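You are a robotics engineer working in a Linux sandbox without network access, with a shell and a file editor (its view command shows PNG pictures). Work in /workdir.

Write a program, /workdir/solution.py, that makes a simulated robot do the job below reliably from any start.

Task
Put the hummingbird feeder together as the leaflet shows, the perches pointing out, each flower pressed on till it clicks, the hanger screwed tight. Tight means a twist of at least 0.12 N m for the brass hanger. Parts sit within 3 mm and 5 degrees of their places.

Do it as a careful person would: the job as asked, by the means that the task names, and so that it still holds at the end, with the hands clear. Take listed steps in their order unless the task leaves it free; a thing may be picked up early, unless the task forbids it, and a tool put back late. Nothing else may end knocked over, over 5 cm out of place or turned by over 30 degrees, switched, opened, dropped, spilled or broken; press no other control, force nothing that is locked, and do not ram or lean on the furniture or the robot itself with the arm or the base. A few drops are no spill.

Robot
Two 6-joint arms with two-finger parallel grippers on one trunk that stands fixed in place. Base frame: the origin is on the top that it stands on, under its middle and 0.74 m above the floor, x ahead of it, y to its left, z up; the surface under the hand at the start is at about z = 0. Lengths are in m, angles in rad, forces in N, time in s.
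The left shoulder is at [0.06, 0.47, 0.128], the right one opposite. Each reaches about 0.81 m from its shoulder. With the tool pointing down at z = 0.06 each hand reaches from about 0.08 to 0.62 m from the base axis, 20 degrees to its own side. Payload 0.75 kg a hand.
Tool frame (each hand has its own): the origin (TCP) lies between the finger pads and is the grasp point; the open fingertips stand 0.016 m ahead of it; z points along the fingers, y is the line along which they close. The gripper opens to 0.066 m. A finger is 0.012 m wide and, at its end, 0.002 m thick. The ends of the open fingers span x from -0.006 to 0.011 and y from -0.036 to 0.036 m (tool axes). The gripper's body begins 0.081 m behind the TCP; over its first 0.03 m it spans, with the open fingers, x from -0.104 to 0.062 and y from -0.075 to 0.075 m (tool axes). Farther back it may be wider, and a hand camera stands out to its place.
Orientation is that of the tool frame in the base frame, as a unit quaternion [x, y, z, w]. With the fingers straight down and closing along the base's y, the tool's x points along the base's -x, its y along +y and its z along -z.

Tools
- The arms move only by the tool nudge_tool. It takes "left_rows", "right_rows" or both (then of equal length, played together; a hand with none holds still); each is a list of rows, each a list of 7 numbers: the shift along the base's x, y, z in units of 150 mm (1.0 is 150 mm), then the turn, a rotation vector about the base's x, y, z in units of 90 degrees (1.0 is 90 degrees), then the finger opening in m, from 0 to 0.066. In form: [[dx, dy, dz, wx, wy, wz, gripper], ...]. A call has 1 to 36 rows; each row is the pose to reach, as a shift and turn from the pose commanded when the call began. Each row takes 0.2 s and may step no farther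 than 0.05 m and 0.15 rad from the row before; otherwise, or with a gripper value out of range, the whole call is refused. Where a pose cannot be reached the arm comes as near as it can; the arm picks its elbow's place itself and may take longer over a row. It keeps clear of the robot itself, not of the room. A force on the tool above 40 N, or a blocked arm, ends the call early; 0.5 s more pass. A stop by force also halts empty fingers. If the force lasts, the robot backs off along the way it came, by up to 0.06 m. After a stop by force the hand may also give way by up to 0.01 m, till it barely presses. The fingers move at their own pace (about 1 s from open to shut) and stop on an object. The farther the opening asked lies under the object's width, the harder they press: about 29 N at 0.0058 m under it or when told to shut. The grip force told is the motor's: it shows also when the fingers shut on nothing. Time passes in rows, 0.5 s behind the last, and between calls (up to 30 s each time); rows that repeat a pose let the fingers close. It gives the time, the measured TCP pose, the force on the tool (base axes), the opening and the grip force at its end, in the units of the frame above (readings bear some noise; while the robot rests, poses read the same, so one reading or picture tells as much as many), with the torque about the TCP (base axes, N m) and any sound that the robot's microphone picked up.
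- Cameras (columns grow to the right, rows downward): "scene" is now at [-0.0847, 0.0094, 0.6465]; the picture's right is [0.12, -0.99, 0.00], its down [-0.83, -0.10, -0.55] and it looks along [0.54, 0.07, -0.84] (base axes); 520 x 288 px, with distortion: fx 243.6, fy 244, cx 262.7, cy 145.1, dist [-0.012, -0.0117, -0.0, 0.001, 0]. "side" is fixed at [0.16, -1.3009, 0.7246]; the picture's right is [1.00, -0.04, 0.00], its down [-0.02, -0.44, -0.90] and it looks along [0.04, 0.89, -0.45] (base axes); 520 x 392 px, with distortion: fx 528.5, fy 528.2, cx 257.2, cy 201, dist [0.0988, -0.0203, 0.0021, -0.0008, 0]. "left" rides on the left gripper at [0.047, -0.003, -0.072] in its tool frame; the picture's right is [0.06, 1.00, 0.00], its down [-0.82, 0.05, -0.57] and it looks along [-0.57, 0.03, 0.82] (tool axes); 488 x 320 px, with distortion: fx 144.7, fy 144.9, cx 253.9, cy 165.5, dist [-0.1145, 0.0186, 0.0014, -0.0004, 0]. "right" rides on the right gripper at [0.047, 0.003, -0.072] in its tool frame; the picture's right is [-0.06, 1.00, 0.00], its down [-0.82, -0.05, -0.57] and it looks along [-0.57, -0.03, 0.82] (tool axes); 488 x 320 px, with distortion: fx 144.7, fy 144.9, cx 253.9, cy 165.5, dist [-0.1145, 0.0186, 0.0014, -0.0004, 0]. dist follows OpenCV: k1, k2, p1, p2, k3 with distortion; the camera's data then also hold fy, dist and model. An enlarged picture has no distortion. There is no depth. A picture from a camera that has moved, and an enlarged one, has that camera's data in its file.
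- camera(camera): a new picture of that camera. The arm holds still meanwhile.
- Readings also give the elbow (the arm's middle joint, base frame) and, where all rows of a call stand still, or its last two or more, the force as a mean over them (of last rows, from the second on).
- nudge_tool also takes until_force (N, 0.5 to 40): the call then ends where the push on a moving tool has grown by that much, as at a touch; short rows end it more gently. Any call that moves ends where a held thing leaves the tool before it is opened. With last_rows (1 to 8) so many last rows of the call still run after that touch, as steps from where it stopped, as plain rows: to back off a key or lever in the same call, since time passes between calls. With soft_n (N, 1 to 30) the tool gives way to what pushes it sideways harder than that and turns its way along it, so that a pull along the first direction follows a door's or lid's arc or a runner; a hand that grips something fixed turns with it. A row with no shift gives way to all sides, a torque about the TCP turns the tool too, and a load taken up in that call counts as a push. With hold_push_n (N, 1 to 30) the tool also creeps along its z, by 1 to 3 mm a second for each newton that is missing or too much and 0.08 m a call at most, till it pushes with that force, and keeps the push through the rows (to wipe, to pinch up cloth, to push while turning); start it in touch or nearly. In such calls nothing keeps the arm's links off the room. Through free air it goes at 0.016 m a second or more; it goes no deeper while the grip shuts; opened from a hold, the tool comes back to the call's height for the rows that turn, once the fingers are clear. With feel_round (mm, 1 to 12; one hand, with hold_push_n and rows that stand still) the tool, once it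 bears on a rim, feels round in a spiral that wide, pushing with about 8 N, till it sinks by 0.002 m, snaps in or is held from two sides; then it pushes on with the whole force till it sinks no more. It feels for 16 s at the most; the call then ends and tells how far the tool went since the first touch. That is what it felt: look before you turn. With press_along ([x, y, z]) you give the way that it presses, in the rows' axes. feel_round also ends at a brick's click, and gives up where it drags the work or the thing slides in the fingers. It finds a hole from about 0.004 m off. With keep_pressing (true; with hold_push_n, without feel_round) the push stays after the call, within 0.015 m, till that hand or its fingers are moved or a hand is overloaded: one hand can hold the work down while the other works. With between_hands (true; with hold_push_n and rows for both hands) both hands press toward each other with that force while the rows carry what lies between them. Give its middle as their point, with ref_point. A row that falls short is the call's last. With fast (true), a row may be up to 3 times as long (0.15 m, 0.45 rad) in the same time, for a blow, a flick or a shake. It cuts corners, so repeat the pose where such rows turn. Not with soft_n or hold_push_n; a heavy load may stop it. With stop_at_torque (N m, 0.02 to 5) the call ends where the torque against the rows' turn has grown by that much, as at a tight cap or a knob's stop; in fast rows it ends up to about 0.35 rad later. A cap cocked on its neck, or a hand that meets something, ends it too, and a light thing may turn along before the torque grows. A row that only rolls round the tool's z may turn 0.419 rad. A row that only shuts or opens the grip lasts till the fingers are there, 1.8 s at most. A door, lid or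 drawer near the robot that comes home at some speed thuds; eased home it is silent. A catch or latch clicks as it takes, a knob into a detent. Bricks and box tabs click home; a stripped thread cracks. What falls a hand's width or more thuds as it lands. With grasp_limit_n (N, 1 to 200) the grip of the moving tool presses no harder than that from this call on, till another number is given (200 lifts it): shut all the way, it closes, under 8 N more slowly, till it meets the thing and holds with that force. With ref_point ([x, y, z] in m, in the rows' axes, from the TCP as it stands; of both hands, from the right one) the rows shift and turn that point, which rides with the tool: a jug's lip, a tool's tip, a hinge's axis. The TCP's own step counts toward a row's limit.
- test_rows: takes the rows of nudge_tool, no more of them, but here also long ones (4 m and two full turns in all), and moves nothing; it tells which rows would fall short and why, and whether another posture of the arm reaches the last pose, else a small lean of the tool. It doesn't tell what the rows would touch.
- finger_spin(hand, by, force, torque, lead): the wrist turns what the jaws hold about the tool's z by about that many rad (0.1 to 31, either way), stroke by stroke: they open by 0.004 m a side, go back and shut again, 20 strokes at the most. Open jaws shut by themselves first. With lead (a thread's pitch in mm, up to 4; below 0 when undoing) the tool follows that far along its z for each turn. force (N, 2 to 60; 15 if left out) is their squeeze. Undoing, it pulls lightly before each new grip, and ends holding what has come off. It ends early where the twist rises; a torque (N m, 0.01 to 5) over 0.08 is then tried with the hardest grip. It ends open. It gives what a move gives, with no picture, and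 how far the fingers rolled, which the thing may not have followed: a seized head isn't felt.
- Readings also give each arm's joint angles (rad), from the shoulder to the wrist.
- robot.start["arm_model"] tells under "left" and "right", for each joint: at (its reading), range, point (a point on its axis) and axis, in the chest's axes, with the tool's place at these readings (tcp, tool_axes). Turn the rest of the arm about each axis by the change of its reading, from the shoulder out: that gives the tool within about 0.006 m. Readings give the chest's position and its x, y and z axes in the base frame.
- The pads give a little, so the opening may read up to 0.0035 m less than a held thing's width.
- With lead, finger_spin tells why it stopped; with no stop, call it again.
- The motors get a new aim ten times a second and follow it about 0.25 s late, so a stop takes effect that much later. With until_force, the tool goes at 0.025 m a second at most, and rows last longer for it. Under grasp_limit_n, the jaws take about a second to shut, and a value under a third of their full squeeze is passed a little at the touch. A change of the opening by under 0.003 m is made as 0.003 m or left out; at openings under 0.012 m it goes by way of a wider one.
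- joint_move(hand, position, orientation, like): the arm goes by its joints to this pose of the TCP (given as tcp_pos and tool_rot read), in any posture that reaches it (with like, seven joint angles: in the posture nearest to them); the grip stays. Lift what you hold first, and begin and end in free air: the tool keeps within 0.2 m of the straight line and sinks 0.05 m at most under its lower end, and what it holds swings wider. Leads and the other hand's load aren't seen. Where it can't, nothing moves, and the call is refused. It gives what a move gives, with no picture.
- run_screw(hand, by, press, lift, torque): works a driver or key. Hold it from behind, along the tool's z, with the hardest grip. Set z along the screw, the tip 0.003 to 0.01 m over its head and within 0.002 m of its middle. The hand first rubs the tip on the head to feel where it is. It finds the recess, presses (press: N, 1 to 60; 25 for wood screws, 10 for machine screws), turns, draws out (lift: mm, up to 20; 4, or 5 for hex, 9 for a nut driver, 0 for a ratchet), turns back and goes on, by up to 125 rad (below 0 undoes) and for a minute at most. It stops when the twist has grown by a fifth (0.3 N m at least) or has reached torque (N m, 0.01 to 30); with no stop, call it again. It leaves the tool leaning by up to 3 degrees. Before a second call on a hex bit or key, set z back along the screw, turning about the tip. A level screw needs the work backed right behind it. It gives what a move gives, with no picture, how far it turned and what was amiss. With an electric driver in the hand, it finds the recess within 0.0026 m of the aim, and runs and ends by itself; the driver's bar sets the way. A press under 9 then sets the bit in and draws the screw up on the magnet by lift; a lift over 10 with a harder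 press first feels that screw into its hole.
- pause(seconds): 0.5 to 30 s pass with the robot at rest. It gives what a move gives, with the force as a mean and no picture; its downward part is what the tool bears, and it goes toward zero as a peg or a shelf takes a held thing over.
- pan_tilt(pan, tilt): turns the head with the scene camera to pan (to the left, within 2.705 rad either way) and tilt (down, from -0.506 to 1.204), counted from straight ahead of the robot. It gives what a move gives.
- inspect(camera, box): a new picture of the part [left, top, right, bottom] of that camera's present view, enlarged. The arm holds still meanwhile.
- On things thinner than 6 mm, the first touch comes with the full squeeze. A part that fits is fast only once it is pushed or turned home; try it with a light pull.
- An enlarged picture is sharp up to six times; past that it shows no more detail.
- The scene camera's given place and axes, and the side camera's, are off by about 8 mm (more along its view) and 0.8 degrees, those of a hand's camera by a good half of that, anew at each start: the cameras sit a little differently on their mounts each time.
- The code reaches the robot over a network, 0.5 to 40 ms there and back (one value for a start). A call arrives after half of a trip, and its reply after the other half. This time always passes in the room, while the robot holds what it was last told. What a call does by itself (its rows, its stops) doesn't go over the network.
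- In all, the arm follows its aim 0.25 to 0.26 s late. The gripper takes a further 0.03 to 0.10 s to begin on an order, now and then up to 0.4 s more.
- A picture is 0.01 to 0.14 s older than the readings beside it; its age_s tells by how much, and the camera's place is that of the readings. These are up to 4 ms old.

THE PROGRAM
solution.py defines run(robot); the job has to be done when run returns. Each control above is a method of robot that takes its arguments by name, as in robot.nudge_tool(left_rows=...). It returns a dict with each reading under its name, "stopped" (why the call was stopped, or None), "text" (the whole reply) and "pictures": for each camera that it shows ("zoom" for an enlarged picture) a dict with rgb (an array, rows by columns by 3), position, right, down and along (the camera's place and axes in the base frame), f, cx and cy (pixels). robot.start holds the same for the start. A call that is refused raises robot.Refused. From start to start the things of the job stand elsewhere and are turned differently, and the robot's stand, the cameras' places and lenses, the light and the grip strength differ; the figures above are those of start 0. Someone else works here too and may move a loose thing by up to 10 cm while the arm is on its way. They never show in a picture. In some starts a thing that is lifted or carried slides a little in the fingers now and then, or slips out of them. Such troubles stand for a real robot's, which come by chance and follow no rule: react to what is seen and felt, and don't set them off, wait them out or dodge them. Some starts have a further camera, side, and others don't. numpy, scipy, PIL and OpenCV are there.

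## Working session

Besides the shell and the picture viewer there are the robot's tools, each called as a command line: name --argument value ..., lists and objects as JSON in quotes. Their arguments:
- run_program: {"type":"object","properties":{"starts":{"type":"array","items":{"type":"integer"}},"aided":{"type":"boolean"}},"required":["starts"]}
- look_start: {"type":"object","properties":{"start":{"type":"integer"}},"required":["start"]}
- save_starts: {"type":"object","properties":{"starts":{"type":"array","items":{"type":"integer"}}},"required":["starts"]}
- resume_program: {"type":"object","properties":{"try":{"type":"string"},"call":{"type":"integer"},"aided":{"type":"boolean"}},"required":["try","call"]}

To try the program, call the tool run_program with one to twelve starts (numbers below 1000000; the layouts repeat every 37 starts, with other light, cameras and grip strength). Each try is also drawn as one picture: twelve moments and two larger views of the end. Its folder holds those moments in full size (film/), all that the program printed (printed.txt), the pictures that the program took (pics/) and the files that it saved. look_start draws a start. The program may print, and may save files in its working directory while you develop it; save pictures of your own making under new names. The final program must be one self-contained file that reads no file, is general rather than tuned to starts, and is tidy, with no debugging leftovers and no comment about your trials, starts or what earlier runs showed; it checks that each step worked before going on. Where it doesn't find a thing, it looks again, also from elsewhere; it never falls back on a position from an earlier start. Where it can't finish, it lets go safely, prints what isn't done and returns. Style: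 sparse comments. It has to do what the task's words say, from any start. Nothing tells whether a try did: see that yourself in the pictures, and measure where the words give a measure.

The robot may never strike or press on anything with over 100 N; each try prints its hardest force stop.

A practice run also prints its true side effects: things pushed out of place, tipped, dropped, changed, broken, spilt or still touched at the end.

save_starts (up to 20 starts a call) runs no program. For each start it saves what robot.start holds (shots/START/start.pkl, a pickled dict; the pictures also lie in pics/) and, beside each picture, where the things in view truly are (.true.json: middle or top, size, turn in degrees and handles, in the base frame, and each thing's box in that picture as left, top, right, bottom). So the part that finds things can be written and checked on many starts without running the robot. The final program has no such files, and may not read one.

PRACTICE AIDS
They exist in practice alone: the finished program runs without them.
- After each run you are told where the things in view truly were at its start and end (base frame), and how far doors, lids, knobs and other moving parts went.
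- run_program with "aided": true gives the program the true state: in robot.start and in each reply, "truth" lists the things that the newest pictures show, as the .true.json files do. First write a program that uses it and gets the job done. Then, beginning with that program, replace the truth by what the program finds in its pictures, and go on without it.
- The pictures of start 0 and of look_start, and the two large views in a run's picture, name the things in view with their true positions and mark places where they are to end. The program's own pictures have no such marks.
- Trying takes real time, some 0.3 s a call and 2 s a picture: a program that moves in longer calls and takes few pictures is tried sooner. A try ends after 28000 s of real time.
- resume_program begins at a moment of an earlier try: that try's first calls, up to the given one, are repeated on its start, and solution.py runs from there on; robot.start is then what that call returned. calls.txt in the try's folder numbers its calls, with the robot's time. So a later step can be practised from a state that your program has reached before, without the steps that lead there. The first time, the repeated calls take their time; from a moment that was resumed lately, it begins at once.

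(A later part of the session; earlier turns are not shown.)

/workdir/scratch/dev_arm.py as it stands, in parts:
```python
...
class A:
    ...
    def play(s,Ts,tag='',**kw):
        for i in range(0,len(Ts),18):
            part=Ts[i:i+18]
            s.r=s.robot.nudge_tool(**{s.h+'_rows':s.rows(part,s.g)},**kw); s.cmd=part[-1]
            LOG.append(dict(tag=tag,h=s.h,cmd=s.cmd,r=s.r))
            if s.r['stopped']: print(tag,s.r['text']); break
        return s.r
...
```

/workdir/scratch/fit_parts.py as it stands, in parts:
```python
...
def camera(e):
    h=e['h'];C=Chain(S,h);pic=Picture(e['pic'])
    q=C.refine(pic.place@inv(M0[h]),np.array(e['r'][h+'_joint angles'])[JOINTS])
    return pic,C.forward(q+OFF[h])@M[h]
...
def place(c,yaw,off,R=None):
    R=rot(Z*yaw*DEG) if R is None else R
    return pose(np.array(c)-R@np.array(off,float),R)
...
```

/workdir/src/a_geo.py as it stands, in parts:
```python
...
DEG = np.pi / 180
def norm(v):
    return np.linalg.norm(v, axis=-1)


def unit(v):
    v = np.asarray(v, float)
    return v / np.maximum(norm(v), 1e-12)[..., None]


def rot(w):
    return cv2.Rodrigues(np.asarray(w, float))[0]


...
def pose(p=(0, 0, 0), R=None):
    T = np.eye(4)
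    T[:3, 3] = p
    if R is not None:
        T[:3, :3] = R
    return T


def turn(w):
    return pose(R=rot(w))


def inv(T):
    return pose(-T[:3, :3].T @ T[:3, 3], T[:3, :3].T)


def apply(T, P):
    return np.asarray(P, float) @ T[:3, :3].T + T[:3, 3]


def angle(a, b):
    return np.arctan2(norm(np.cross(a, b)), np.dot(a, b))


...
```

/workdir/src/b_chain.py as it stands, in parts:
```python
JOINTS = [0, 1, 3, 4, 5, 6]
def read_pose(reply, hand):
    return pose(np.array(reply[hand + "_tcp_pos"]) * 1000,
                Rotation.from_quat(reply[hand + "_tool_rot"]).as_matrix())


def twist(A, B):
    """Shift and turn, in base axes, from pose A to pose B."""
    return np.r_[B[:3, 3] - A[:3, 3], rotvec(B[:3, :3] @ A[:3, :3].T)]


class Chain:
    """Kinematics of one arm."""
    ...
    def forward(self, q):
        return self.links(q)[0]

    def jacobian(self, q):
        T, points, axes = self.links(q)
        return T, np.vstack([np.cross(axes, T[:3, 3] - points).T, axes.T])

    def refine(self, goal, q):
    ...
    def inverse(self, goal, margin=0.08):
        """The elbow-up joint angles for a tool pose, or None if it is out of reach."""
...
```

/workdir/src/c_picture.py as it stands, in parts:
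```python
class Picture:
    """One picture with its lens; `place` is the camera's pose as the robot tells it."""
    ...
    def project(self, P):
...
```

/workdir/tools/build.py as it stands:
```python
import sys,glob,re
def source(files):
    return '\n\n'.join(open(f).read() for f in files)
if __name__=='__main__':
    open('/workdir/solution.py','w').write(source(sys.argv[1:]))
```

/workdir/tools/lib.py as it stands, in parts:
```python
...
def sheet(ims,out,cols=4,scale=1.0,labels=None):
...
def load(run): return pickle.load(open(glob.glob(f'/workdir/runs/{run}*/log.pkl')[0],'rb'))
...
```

View /workdir/scratch/a.png

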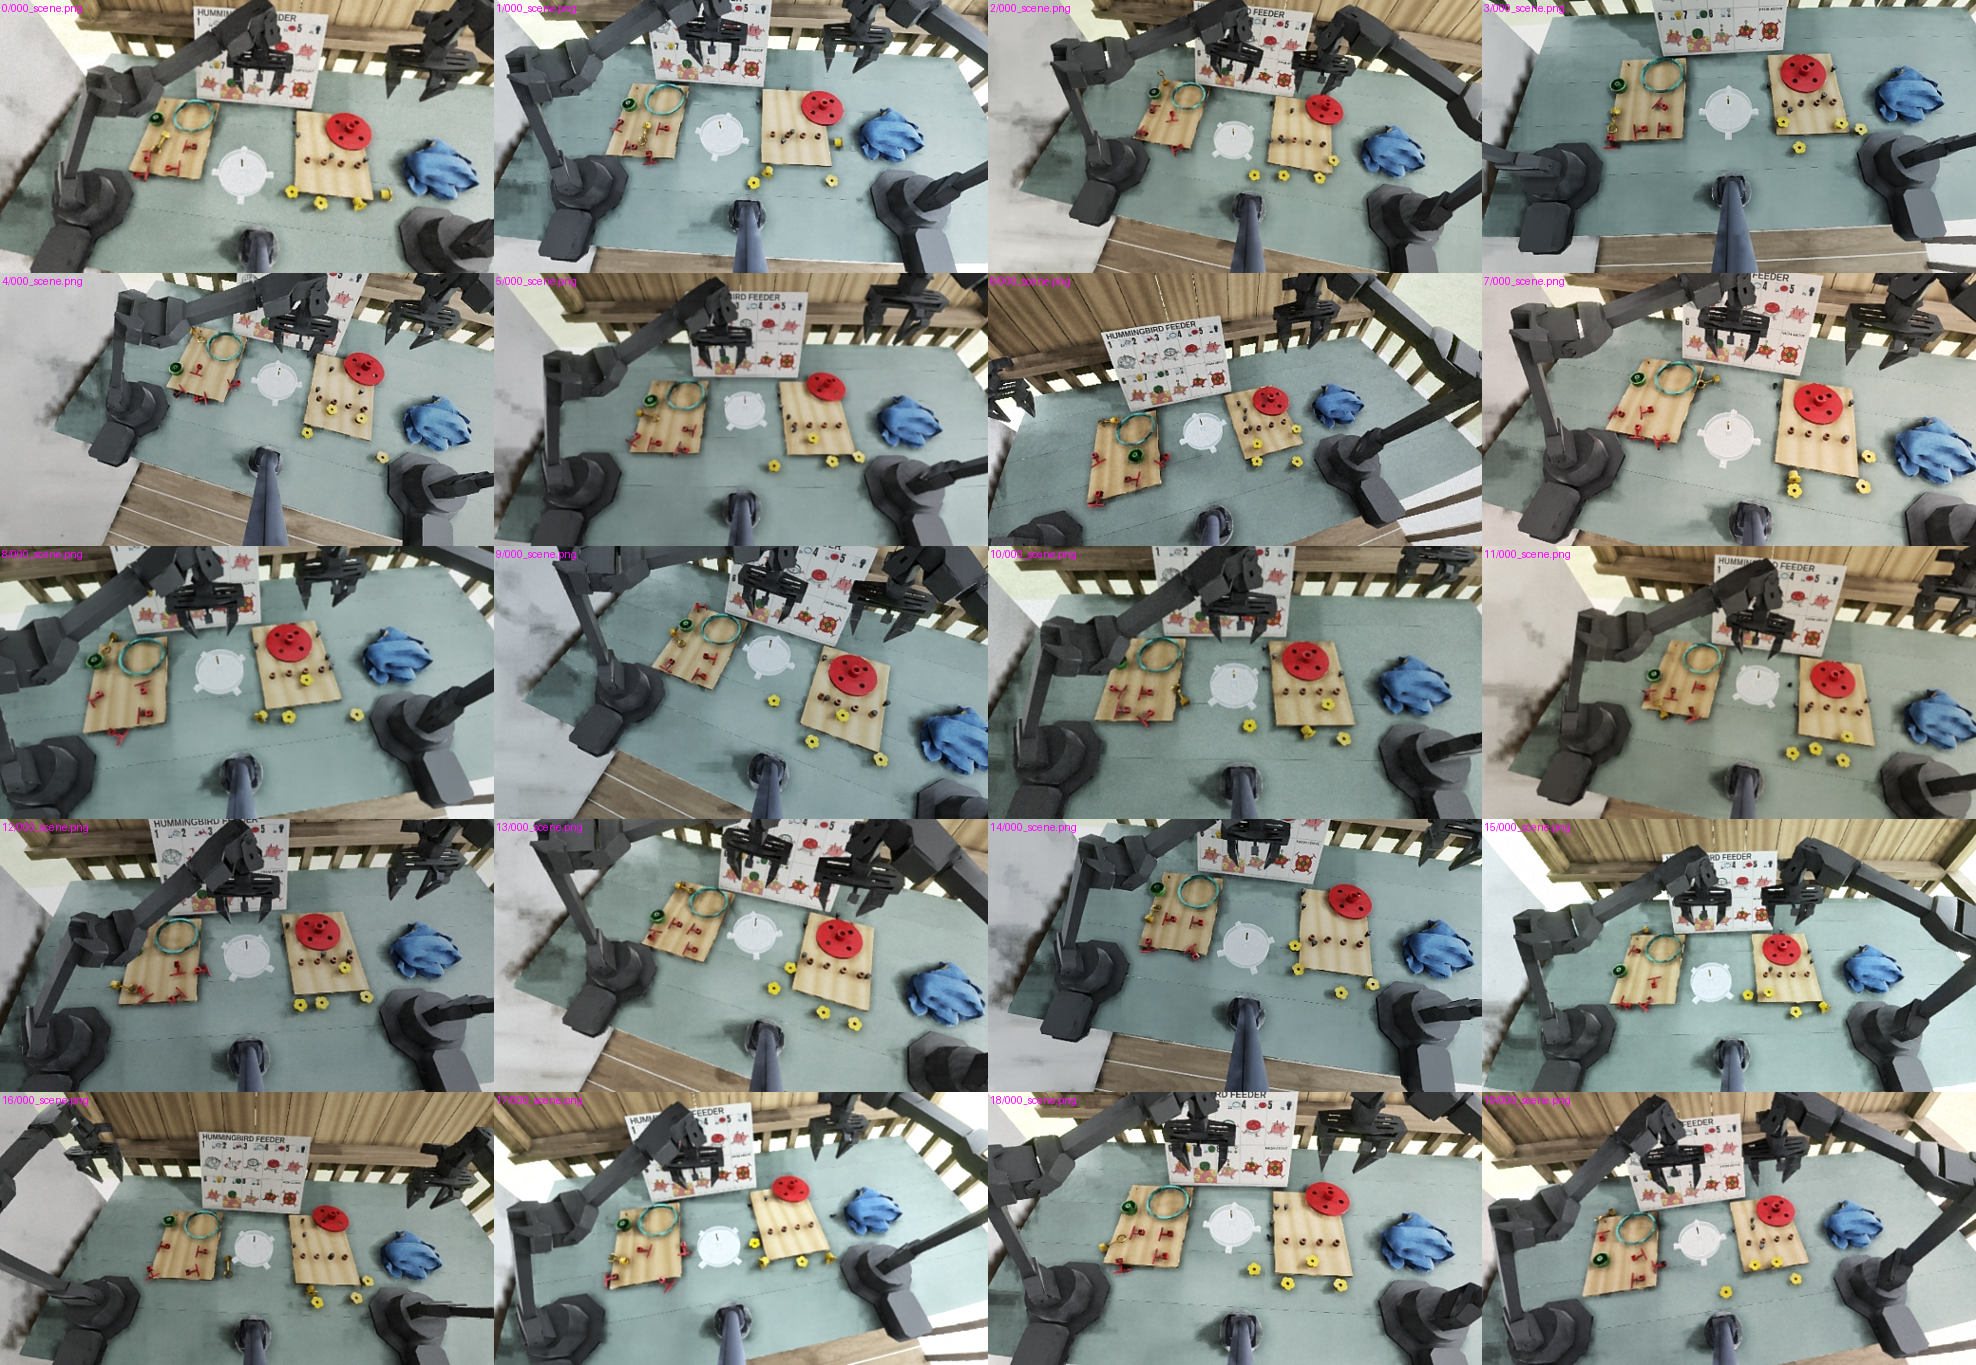

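View /workdir/scratch/b.png

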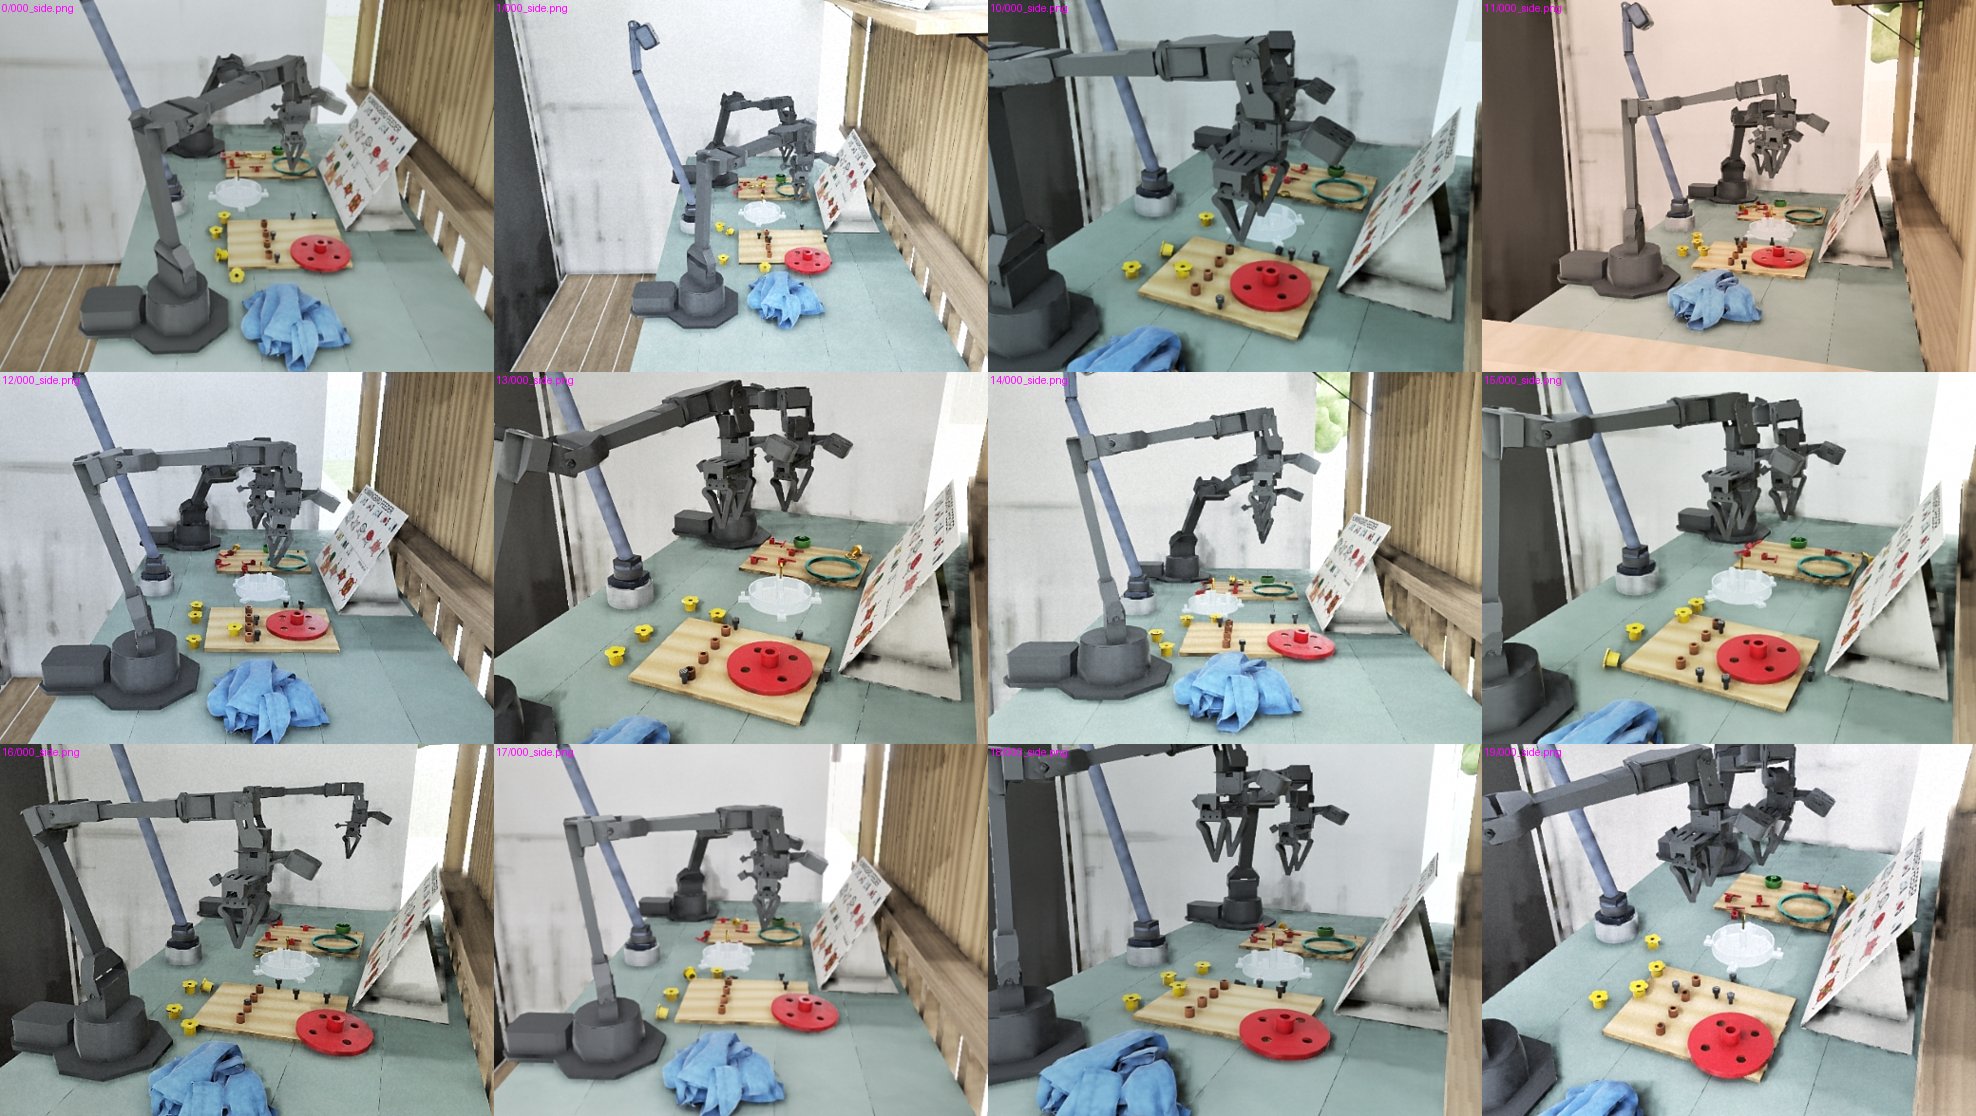

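```bash
cd /workdir && ls runs/006_start0/pics | head; ls runs/006_start0/pics | wc -l; cat > src/f_arm.py <<'E'
DOWN = np.diag([-1.0, 1.0, -1.0])
ROW_UNITS = np.array([150] * 3 + [np.pi / 2] * 3)


class Trouble(Exception):
    """A step went wrong in a way that a fresh attempt may mend."""


def downward(p, yaw, tilt=0.0):
    """A tool pose with the camera on the side `yaw`; a tilt above 0 lowers the camera."""
    return pose(p, rot(Z * (yaw + np.pi)) @ rot(-Y * tilt) @ DOWN)


def raised(T, by):
    return pose(Z * by) @ T


class Arm:
    """One arm, moved in true poses: zero errors and the friction of its joints are made up for."""

    def __init__(self, robot, hand):
        self.robot, self.hand = robot, hand
        self.chain = Chain(robot.start, hand)
        self.lens = Picture(robot.start["pictures"][hand])
        self.told_mount = inv(read_pose(robot.start, hand)) @ self.lens.place
        self.mount = self.told_mount
        self.offsets = np.zeros(6)
        self.note(robot.start)
        self.opening = self.gap
        self.aim, self.way = self.q.copy(), np.zeros(6)
        self.play = np.array([7, 9, 7, 3, 3, 3]) * 1e-3
        self.doubt = np.tile(np.diag([15e-3, 4e-3]) ** 2, (6, 1, 1))

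    def note(self, reply):
        self.reply = reply
        told = np.array(reply[self.hand + "_joint angles"])[JOINTS]
        q = self.chain.refine(read_pose(reply, self.hand), told)
        self.q = told if q is None else q
        self.gap = reply[self.hand + "_finger_gap"] * 1000
        self.force = np.array(reply[self.hand + "_contact_force"])

    @property
    def tool(self):
        return self.chain.forward(self.q + self.offsets)

    def joints_for(self, T):
        q = self.chain.inverse(T)
        if q is None:
            return None
        q = q - self.offsets
        return q if (q > self.chain.low + 0.08).all() and (q < self.chain.high - 0.08).all() else None

    def send(self, aims, **options):
        for first in range(0, len(aims), 24):
            part, start = aims[first:first + 24], self.chain.forward(self.aim)
            rows = [[*twist(start, self.chain.forward(q)) / ROW_UNITS, self.opening / 1000] for q in part]
            self.note(self.robot.nudge_tool(**{self.hand + "_rows": rows}, **options))
            self.aim = part[-1].copy()
            if self.reply["stopped"]:
                self.aim = self.q.copy()
                self.doubt[:, 0, 0] += 15e-3 ** 2
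                return self.reply["stopped"]

    def follow(self, path, free=True, rest=1):
        """Run through joint angles, leading each joint by its play. In free air, learn from where it ends."""
        aims, last, aim, began = [], self.q, self.aim, self.q
        was = self.way.copy()
        for q in path:
            moves = np.abs(q - last) > 6e-4
            self.way = np.where(moves, np.sign(q - last), self.way)
            aim = np.where(moves, q + self.way * self.play, aim)
            last = np.where(moves, q, last)
            aims.append(aim)
        stopped = self.send(aims + [aim] * rest)
        if stopped:
            raise Trouble(f"the {self.hand} arm was stopped: {stopped}")
        if free:
            self.learn(began)

    def learn(self, began):
        drift = 0.03 * norm(self.q - began) + 5e-4
        for j, P in enumerate(self.doubt):
            P += np.diag([drift, 0.1 * drift]) ** 2
            h = np.array([1, self.way[j]])
            miss = self.aim[j] - self.q[j] - self.way[j] * self.play[j]
            if (self.q[j] - began[j]) * self.way[j] < 1e-3 and miss * self.way[j] < 0 and abs(miss) < 2 * self.play[j]:
                continue
            gain = P @ h / (h @ P @ h + 2e-3 ** 2)
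            P -= np.outer(gain, h @ P)
            self.aim[j] -= gain[0] * miss
            self.play[j] = np.clip(self.play[j] + gain[1] * miss, 5e-4, 0.03)

    def line(self, goal, start=None, step=35.0):
        """Joint angles along a straight line of the tool's point."""
        q0 = self.q if start is None else start
        q1 = self.joints_for(goal)
        if q1 is None:
            raise Trouble(f"the {self.hand} arm cannot reach {goal[:3, 3].round()}")
        p0 = self.chain.forward(q0 + self.offsets)[:3, 3]
        turns = [self.chain.forward(q0 + (q1 - q0) * s + self.offsets) for s in np.linspace(0, 1, 9)]
        turned = 8 * max(norm(twist(A, B)[3:]) for A, B in zip(turns, turns[1:]))
        n = int(max(norm(goal[:3, 3] - p0) / step, turned / 0.11)) + 1
        path = []
        for s in np.arange(1, n + 1) / n:
            q = q0 + (q1 - q0) * s + self.offsets
            q = self.chain.refine(pose(p0 + (goal[:3, 3] - p0) * s, self.chain.forward(q)[:3, :3]), q)
            if q is None:
                raise Trouble(f"the {self.hand} arm finds no way to {goal[:3, 3].round()}")
            path.append(q - self.offsets)
        return path

    def move(self, *goals, step=35.0, free=True):
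        path = []
        for goal in goals:
            path += self.line(goal, path[-1] if path else None, step)
        self.follow(path, free)

    def miss(self, goal):
        return goal[:3, 3] - self.tool[:3, 3]

    def settle(self, goal, within=0.5, tries=4):
        for _ in range(tries):
            if norm(self.miss(goal) * [1, 1, 0.5]) < within:
                break
            self.move(goal)

    def grip(self, opening, **options):
        self.opening = float(np.clip(opening, 0, 66))
        self.send([self.aim], **options)
        return self.gap
E
cat > scratch/exp.py <<'E'
import pickle, time
LOG=[]
def shot(robot,cam,box,tag,a):
    t=time.time(); r=robot.camera(camera=cam) if box is None else robot.inspect(camera=cam,box=[int(b) for b in box])
    LOG.append(dict(tag=tag,pic=list(r['pictures'].values())[0],T=a.tool,dt=time.time()-t))
def run(robot):
    try: go(robot)
    finally: pickle.dump(({k:v for k,v in robot.start.items()},LOG),open('log.pkl','wb'))
def go(robot):
    np.set_printoptions(precision=1,suppress=True,linewidth=200)
    a=Arm(robot,'right'); a.offsets=np.array([1.65,0.87,-0.42,-4.25,-1.08,4.69])*DEG
    side=Picture(robot.start['pictures']['side']); rs=np.random.RandomState(0)
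    def mv(T,**k):
        t=time.time(); t0=a.reply['t']; a.move(T,**k); print('move',a.miss(T),a.play*1000,'real %.1f robot %.1f'%(time.time()-t,a.reply['t']-t0))
    p=np.array([400,-500,170.]); los=unit(p+Z*80-side.place[:3,3]); r=unit(np.cross(los,Z))
    for y,gaps in ((-los,(66,)),(r,(66,15))):
        z=unit(np.cross(los,r)); T=pose(p,np.column_stack([np.cross(y,z),y,z]))
        if a.joints_for(T) is None: T=T@turn(Z*np.pi)
        mv(T); mv(T)
        for g in gaps:
            a.grip(g); c=side.project(apply(inv(side.place),apply(a.tool,[0,0,-90])))[0]
            shot(robot,'side',[*(c-[110,83]),*(c+[110,83])],'shape',a)
    for k in range(3):
        T=downward([rs.uniform(250,480),rs.uniform(-400,-200),120],rs.uniform(2,4)); mv(T)
        for i in range(8):
            T=pose(rs.uniform(-1.5,1.5,3))@T; mv(T)
        mv(raised(T,-10),step=3); mv(raised(T,-20),step=3)
    a.grip(0)
    T=downward([520,-380,100],np.pi); mv(T); T=downward([520,-380,25],np.pi); mv(T); a.settle(T)
    for z in (20,17,14,11,8,5,0,-5,-10,-15,-20,-25,-15,-5,5,15,25):
        a.move(downward([520,-380,z],np.pi),free=False) if z>15 else None
        if z<=15:
            a.send([a.joints_for(downward([520,-380,z],np.pi))+a.way*a.play]*3)
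        T_,J=a.chain.jacobian(a.q); J[:3]/=1000
        print(z,a.tool[:3,3],a.force,'lag',(a.aim-a.q)*1000,'tau',10*J.T@np.r_[a.force,a.reply['right_torque']],a.reply['stopped'])
    for tilt in (1,-1):
        mv(downward([520,-380,100],-tilt*np.pi/2))
        for deg in (35,45,55):
            T=downward([520,-380,75],-tilt*np.pi/2,tilt*deg*DEG)
            if a.joints_for(T) is None: print('no reach'); continue
            mv(T)
            for z in range(70,-5,-6):
                G=downward([520,-380,z],-tilt*np.pi/2,tilt*deg*DEG); a.move(G,free=False)
                if a.miss(G)[2]<-4: break
            print('tilt',tilt*deg,'stop',z,a.tool[:3,3],np.degrees(angle(a.tool[:3,2],-Z)),a.force)
            c=side.project(apply(inv(side.place),apply(a.tool,[0,0,-50])))[0]
            if deg==55: shot(robot,'scene',None,'touch',a)
            a.move(T,free=False)
        mv(downward([520,-380,120],np.pi))
E
python3 tools/build.py src/[a-f]_*.py scratch/exp.py
```

```text
000_left.json
000_left.png
000_right.json
000_right.png
000_scene.json
000_scene.png
000_side.json
000_side.png
003_left.json
003_left.png
58
```

run_program --starts '[0]'

```text
start 0: the program crashed; ended at 155 s after 133 calls; force stops 4, the hardest at 49 N; side effects: none; picture: runs/007_start0/film.png
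truly, at the start (base frame, m): nectar basin middle [0.201, 0.066, 0.047], turned 49.0 degrees; feeder perch middle [0.188, 0.275, 0.018], turned -79.0 degrees; feeder perch middle [0.157, 0.366, 0.013], turned -83.0 degrees; feeder perch middle [0.268, 0.243, 0.018], turned 90.0 degrees; feeder perch middle [0.219, 0.363, 0.018], turned 8.0 degrees; basin gasket middle [0.391, 0.264, 0.015], turned -90.0 degrees; feeder cover middle [0.394, -0.262, 0.027], turned 5.0 degrees; bee guard middle [0.347, -0.094, 0.023], turned -14.0 degrees; bee guard middle [0.409, -0.082, 0.013], turned -71.0 degrees; bee guard middle [0.283, -0.195, 0.023], turned -50.0 degrees; bee guard middle [0.283, -0.297, 0.023], turned 88.0 degrees; ant moat middle [0.355, 0.382, 0.023], turned -90.0 degrees; feeder flower middle [0.157, -0.08, 0.011], turned 173.0 degrees; feeder flower middle [0.135, -0.159, 0.011], turned -98.0 degrees; feeder flower middle [0.15, -0.263, 0.014], turned -83.0 degrees; feeder flower middle [0.184, -0.343, 0.014], turned 8.0 degrees
truly, at the end (base frame, m): nectar basin middle [0.201, 0.066, 0.047], turned 49.0 degrees; feeder perch middle [0.188, 0.275, 0.018], turned -79.0 degrees; feeder perch middle [0.157, 0.366, 0.013], turned -83.0 degrees; feeder perch middle [0.268, 0.243, 0.018], turned 90.0 degrees; feeder perch middle [0.219, 0.363, 0.018], turned 8.0 degrees; basin gasket middle [0.391, 0.264, 0.015], turned -90.0 degrees; feeder cover middle [0.394, -0.262, 0.027], turned 5.0 degrees; bee guard middle [0.347, -0.094, 0.023], turned -14.0 degrees; bee guard middle [0.409, -0.082, 0.013], turned -71.0 degrees; bee guard middle [0.283, -0.195, 0.023], turned -50.0 degrees; bee guard middle [0.283, -0.297, 0.023], turned 88.0 degrees; ant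 moat middle [0.355, 0.382, 0.023], turned -90.0 degrees; feeder flower middle [0.157, -0.08, 0.011], turned 173.0 degrees; feeder flower middle [0.135, -0.159, 0.011], turned -98.0 degrees; feeder flower middle [0.15, -0.263, 0.014], turned -83.0 degrees; feeder flower middle [0.184, -0.343, 0.014], turned 8.0 degrees
d pose is now the measured one
-5 [ 519.1 -379.8   11.6] [-7.  -1.8 25.1] lag [ -4.1  47.3  -2.2  -2.7 -15.2   1.4] tau [  -0.7 -102.7  -36.1    0.1   19.7   -0.9] None
5 [ 519.4 -379.8   11.6] [-7.2 -1.  11.6] lag [-4.3 22.8  3.6 -1.8 -8.6 -0.1] tau [  1.7 -45.   -5.    0.6  15.3   0.3] None
15 [ 516.9 -380.8   11.1] [-6.6 -0.9  0.7] lag [-3.3  4.  -2.7 -1.6  0.2  2.3] tau [ 1.2  3.3 20.   0.3 12.4  0.5] None
25 [ 518.6 -378.8   20.7] [ 0.3 -0.2 -4.2] lag [  2.7 -18.1  -3.2  -4.1  -3.9   2.6] tau [-0.7 18.2  9.2 -0.9 -1.7 -0.6] None
move [-1.2  0.3  4.7] [5.1 5.9 9.1 2.5 5.  5. ] real 2.2 robot 3.7
move [-0.3  0.1  0.1] [5.1 5.9 8.1 1.6 3.8 5.1] real 1.3 robot 2.0
tilt 35 stop 70 [ 519.6 -377.9   76.3] 35.1440089238677 [-6.1  1.4 -0.4]
move [ 1.   0.2 -6.7] [5.1 7.7 8.  1.6 4.5 5.1] real 0.7 robot 1.1
tilt 45 stop 4 [ 519.7 -379.8   12.6] 45.47744989374712 [-13.6  -2.6  12.8]
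move [-0.6 -2.   0.7] [5.1 7.7 8.  1.6 4.8 5.1] real 0.8 robot 1.1
tilt 55 stop 4 [ 520.4 -379.9   11.6] 55.35227445324484 [-12.4  -1.7  11.6]
move [-0.2  0.6  3.1] [5.  8.1 8.2 1.3 5.1 5.4] real 2.8 robot 4.5
move [-1.4  2.9 -9.3] [5.4 8.2 8.6 3.4 5.6 5.2] real 2.4 robot 3.8
move [ 0.9 -3.4  6.4] [5.5 7.5 8.4 3.4 5.4 7.5] real 1.5 robot 2.1
tilt -35 stop 4 [ 519.8 -379.5    9.4] 35.54725840607605 [ 1.4 -2.   7.7]
move [ 2.8  1.2 -2.9] [5.4 7.7 8.4 3.4 0.6 7.4] real 0.7 robot 1.2
tilt -45 stop -2 [ 519.5 -380.3    7.7] 45.801700715549586 [-5.8 -3.7 14.5]
Traceback (most recent call last):
  File "solution.py", line 597, in run
    try: go(robot)
         ~~^^^^^^^
  File "solution.py", line 638, in go
    a.move(T,free=False)
    ~~~~~~^^^^^^^^^^^^^^
  File "solution.py", line 574, in move
    self.follow(path, free)
    ~~~~~~~~~~~^^^^^^^^^^^^
  File "solution.py", line 532, in follow
    stopped = self.send(aims + [aim] * rest)
  File "solution.py", line 515, in send
    self.note(self.robot.nudge_tool(**{self.hand + "_rows": rows}, **options))
              ~~~~~~~~~~~~~~~~~~~~~^^^^^^^^^^^^^^^^^^^^^^^^^^^^^^^^^^^^^^^^^^
Refused: row 1 steps farther than a row can; nothing moved
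```

```bash
cd /workdir; cut -c1-220 runs/007_start0/printed.txt | grep -v '^\(left\|right\|chest\|head\|t:\)' | head -90; cat > scratch/t2.py <<'E'
exec(open('/workdir/tools/lib.py').read())
S,L=load('007')
print([round(e['dt'],1) for e in L])
sheet([e['pic']['rgb'] for e in L],'scratch/b.png',2,1.8)
E
python3 scratch/t2.py
```

```text
move [2.6 0.3 1.7] [7.  8.8 7.  3.  3.3 3. ] real 4.6 robot 7.0
move [-3.2  0.7 -1.9] [7.  9.2 7.1 3.  3.3 3.1] real 0.6 robot 1.0
move [ 1.1 -4.5  0. ] [6.9 9.3 7.2 2.5 2.8 3.3] real 6.0 robot 9.8
move [-1.5  4.4 -0. ] [0.5 9.3 7.3 2.  2.7 3.3] real 0.5 robot 0.9
move [-1.3  2.8  0.6] [0.7 7.8 7.3 1.7 2.9 2.8] real 2.6 robot 4.5
move [-3.5 -1.  -1.2] [0.7 9.5 7.4 1.  2.9 4.8] real 0.7 robot 1.0
move [ 0.4  1.1 -0.3] [0.7 8.7 7.4 1.9 3.1 5.1] real 0.5 robot 0.9
move [ 0.3  1.  -0.1] [0.7 9.6 9.1 2.4 3.4 5.3] real 0.6 robot 0.9
move [-0.9 -0.9 -1.5] [0.7 9.6 7.9 2.1 3.7 5.4] real 0.6 robot 0.9
move [-0.9 -1.1  0.4] [ 0.7 10.   8.2  2.7  3.2  5.5] real 0.6 robot 0.9
move [-0.3  1.2 -1.3] [0.7 9.9 8.  2.1 2.6 5.5] real 0.6 robot 0.9
move [ 1.3 -0.2 -0.1] [ 1.5 10.4  8.4  1.9  2.6  3.7] real 0.7 robot 0.9
move [-0.3  0.4  0.7] [ 1.7 10.3  8.2  1.9  2.3  4. ] real 0.5 robot 0.9
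move [-0.4  0.2 -0.6] [ 1.7 10.4  8.2  1.9  2.3  4.1] real 0.9 robot 1.5
move [-0.2  0.7 -0.1] [ 1.7 10.4  8.2  1.7  2.3  3.9] real 0.9 robot 1.5
move [ 1.1 -1.9  0.2] [ 1.8 10.4  8.2  1.7  2.4  4. ] real 0.9 robot 1.5
move [ 0.  -0.8  0.9] [ 1.8 10.4  8.2  1.7  2.4  3.9] real 0.7 robot 0.9
move [ 0.2 -1.   1.1] [ 1.8 11.6  8.9  0.5  2.4  5.8] real 0.5 robot 0.9
move [ 0.2 -0.9  0.4] [ 1.8 12.1  8.5  0.5  2.3  6.3] real 0.6 robot 1.0
move [ 0.3 -0.8 -0. ] [ 1.9 12.1  8.4  0.5  2.2  6.4] real 0.5 robot 0.9
move [ 0.6 -0.7 -0.2] [ 1.9 12.   8.6  0.5  2.2  6.7] real 0.6 robot 0.9
move [-0.6 -0.3 -0.8] [ 1.9 11.9  8.4  0.6  2.4  6.7] real 0.5 robot 0.9
move [-0.5 -0.3  0.1] [ 1.9 12.1  8.8  0.6  2.5  6.7] real 0.7 robot 0.9
move [-0.9  1.  -0.9] [ 2.8 12.   8.7  0.6  2.2  6.1] real 0.6 robot 0.9
move [0.4 1.5 1.2] [ 3.1 12.3  8.3  0.6  1.9  6.2] real 1.0 robot 1.5
move [2.2 1.3 2.2] [ 3.2 12.3  8.1  0.6  1.9  6.1] real 0.9 robot 1.3
move [-0.4  2.7 -7.1] [ 3.3 12.1  8.2  0.5  1.8  5.9] real 1.2 robot 1.9
move [0.  0.1 2. ] [3.4 8.  8.2 3.8 3.4 7.3] real 0.7 robot 0.9
move [ 0.  -0.7 -0.5] [3.3 7.6 8.2 3.4 3.3 6. ] real 0.5 robot 0.9
move [ 0.1 -1.4 -0.4] [5.1 7.4 8.2 2.9 3.  6.9] real 0.5 robot 0.9
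move [-0.9 -1.4  0.9] [5.9 5.2 5.7 2.9 2.5 7.2] real 0.5 robot 0.9
move [-1.2 -0.9 -0.2] [4.9 5.7 6.3 2.4 2.4 5.9] real 0.6 robot 1.0
move [ 0.5 -0.  -0.4] [4.6 5.6 6.6 1.7 2.4 5.3] real 0.5 robot 0.9
move [-0.1 -0.5 -1.3] [4.6 5.4 6.9 1.9 2.6 5.3] real 0.7 robot 0.9
move [ 1.1 -0.8  0.5] [5.  5.4 6.6 1.9 2.5 5.6] real 0.5 robot 0.9
move [-0.7  0.4 -0.7] [4.8 5.5 6.7 1.9 2.6 5.3] real 0.9 robot 1.5
move [ 0.3 -0.5 -0. ] [4.6 5.5 6.8 1.9 2.6 4.8] real 0.9 robot 1.5
move [-2.   1.2  2.6] [4.5 5.3 6.6 1.9 2.5 4.8] real 1.4 robot 2.1
move [ 1.  -2.1 -1.1] [3.5 5.4 5.4 1.6 1.6 4.8] real 0.8 robot 1.3
20 [ 521.8 -379.8   19.9] [-5.8 -0.4  0. ] lag [-5.   0.9 -5.7  3.  -6.4 -5.4] tau [ 2.5  6.9 20.3  1.4 12.5  0.9] None
17 [ 519.  -380.6   15.1] [2.2 0.3 2. ] lag [-4.8  1.   2.   4.3  1.6 -6.7] tau [ -0.8 -11.  -12.1   0.4  -3.7   0.2] None
14 [ 518.6 -380.6   11.1] [0.4 0.  4.5] lag [-4.8  2.6  3.4  3.4 -0.8 -5.7] tau [ -0.6 -20.  -11.8   0.3   0.6   0.3] None
11 [ 518.6 -380.7   11. ] [ 0.4  1.3 11.8] lag [-4.7  8.5  4.   3.6 -5.3 -5.6] tau [  4.9 -52.6 -30.2   3.3   1.9   0.9] None
8 [ 518.5 -380.7   11. ] [-0.5  0.5 14.7] lag [-5.  16.   2.2  4.1 -6.9 -5.8] tau [  2.5 -64.  -33.5   2.1   4.7   0.4] None
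5 [ 518.5 -380.6   11.1] [-2.4 -0.8 18.2] lag [ -5.2  22.1   2.7   4.4 -11.6  -6. ] tau [ -1.8 -77.2 -34.9   1.1   9.5   0.6] None
0 [ 518.4 -380.6   11.1] [-6.2 -0.1 23.3] lag [ -4.8  34.4  -0.    2.8 -15.   -2.4] tau [  4.5 -96.1 -35.3   3.7  17.3   0.8] None
-5 [ 518.4 -380.6   11. ] [-8.7 -0.9 30.8] lag [ -4.9  43.9   1.7   3.  -24.3  -2.5] tau [   3.3 -126.3  -44.6    3.3   24.     0.7] None
-10 [ 518.3 -380.6   11. ] [-13.7  -2.5  35.2] lag [ -4.1  53.    4.5   0.7 -36.   -0.6] tau [   1.5 -141.3  -38.8    1.8   33.9   -0.4] None
-15 [ 518.7 -380.2   11.3] [0.5 0.3 2.4] lag [0. 0. 0. 0. 0. 0.] tau [  1.2 -11.4  -7.9   0.3  -0.7  -0.3] stopped in row 3 (right hand): the force on the tool passed its limit at 43 N (the readings are from after the st
-20 [ 518.8 -380.2   11.3] [-0.4 -0.3  3.5] lag [0. 0. 0. 0. 0. 0.] tau [ -0.6 -15.   -7.   -0.1   1.6  -0.4] stopped in row 3 (right hand): the force on the tool passed its limit at 49 N (the readings are from after the
-25 [ 519.1 -380.    11.3] [0.3 0.3 2.6] lag [0. 0. 0. 0. 0. 0.] tau [  1.  -11.6  -7.2   0.    0.1   0.1] stopped in row 3 (right hand): the force on the tool passed its limit at 49 N (the readings are from after the st
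-15 [ 519.2 -379.9   11.7] [0.9 0.1 3.8] lag [0. 0. 0. 0. 0. 0.] tau [  0.1 -17.8 -12.3   0.1  -1.   -0.3] stopped in row 3 (right hand): the force on the tool passed its limit at 42 N (the readings are from after the st
-5 [ 519.1 -379.8   11.6] [-7.  -1.8 25.1] lag [ -4.1  47.3  -2.2  -2.7 -15.2   1.4] tau [  -0.7 -102.7  -36.1    0.1   19.7   -0.9] None
5 [ 519.4 -379.8   11.6] [-7.2 -1.  11.6] lag [-4.3 22.8  3.6 -1.8 -8.6 -0.1] tau [  1.7 -45.   -5.    0.6  15.3   0.3] None
15 [ 516.9 -380.8   11.1] [-6.6 -0.9  0.7] lag [-3.3  4.  -2.7 -1.6  0.2  2.3] tau [ 1.2  3.3 20.   0.3 12.4  0.5] None
25 [ 518.6 -378.8   20.7] [ 0.3 -0.2 -4.2] lag [  2.7 -18.1  -3.2  -4.1  -3.9   2.6] tau [-0.7 18.2  9.2 -0.9 -1.7 -0.6] None
move [-1.2  0.3  4.7] [5.1 5.9 9.1 2.5 5.  5. ] real 2.2 robot 3.7
move [-0.3  0.1  0.1] [5.1 5.9 8.1 1.6 3.8 5.1] real 1.3 robot 2.0
tilt 35 stop 70 [ 519.6 -377.9   76.3] 35.1440089238677 [-6.1  1.4 -0.4]
move [ 1.   0.2 -6.7] [5.1 7.7 8.  1.6 4.5 5.1] real 0.7 robot 1.1
tilt 45 stop 4 [ 519.7 -379.8   12.6] 45.47744989374712 [-13.6  -2.6  12.8]
move [-0.6 -2.   0.7] [5.1 7.7 8.  1.6 4.8 5.1] real 0.8 robot 1.1
tilt 55 stop 4 [ 520.4 -379.9   11.6] 55.35227445324484 [-12.4  -1.7  11.6]
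move [-0.2  0.6  3.1] [5.  8.1 8.2 1.3 5.1 5.4] real 2.8 robot 4.5
move [-1.4  2.9 -9.3] [5.4 8.2 8.6 3.4 5.6 5.2] real 2.4 robot 3.8
move [ 0.9 -3.4  6.4] [5.5 7.5 8.4 3.4 5.4 7.5] real 1.5 robot 2.1
tilt -35 stop 4 [ 519.8 -379.5    9.4] 35.54725840607605 [ 1.4 -2.   7.7]
move [ 2.8  1.2 -2.9] [5.4 7.7 8.4 3.4 0.6 7.4] real 0.7 robot 1.2
tilt -45 stop -2 [ 519.5 -380.3    7.7] 45.801700715549586 [-5.8 -3.7 14.5]
Traceback (most recent call last):
  File "solution.py", line 597, in run
    try: go(robot)
         ~~^^^^^^^
  File "solution.py", line 638, in go
    a.move(T,free=False)
    ~~~~~~^^^^^^^^^^^^^^
  File "solution.py", line 574, in move
    self.follow(path, free)
    ~~~~~~~~~~~^^^^^^^^^^^^
  File "solution.py", line 532, in follow
    stopped = self.send(aims + [aim] * rest)
  File "solution.py", line 515, in send
    self.note(self.robot.nudge_tool(**{self.hand + "_rows": rows}, **options))
              ~~~~~~~~~~~~~~~~~~~~~^^^^^^^^^^^^^^^^^^^^^^^^^^^^^^^^^^^^^^^^^^
[0.4, 0.3, 0.3, 0.5]
```

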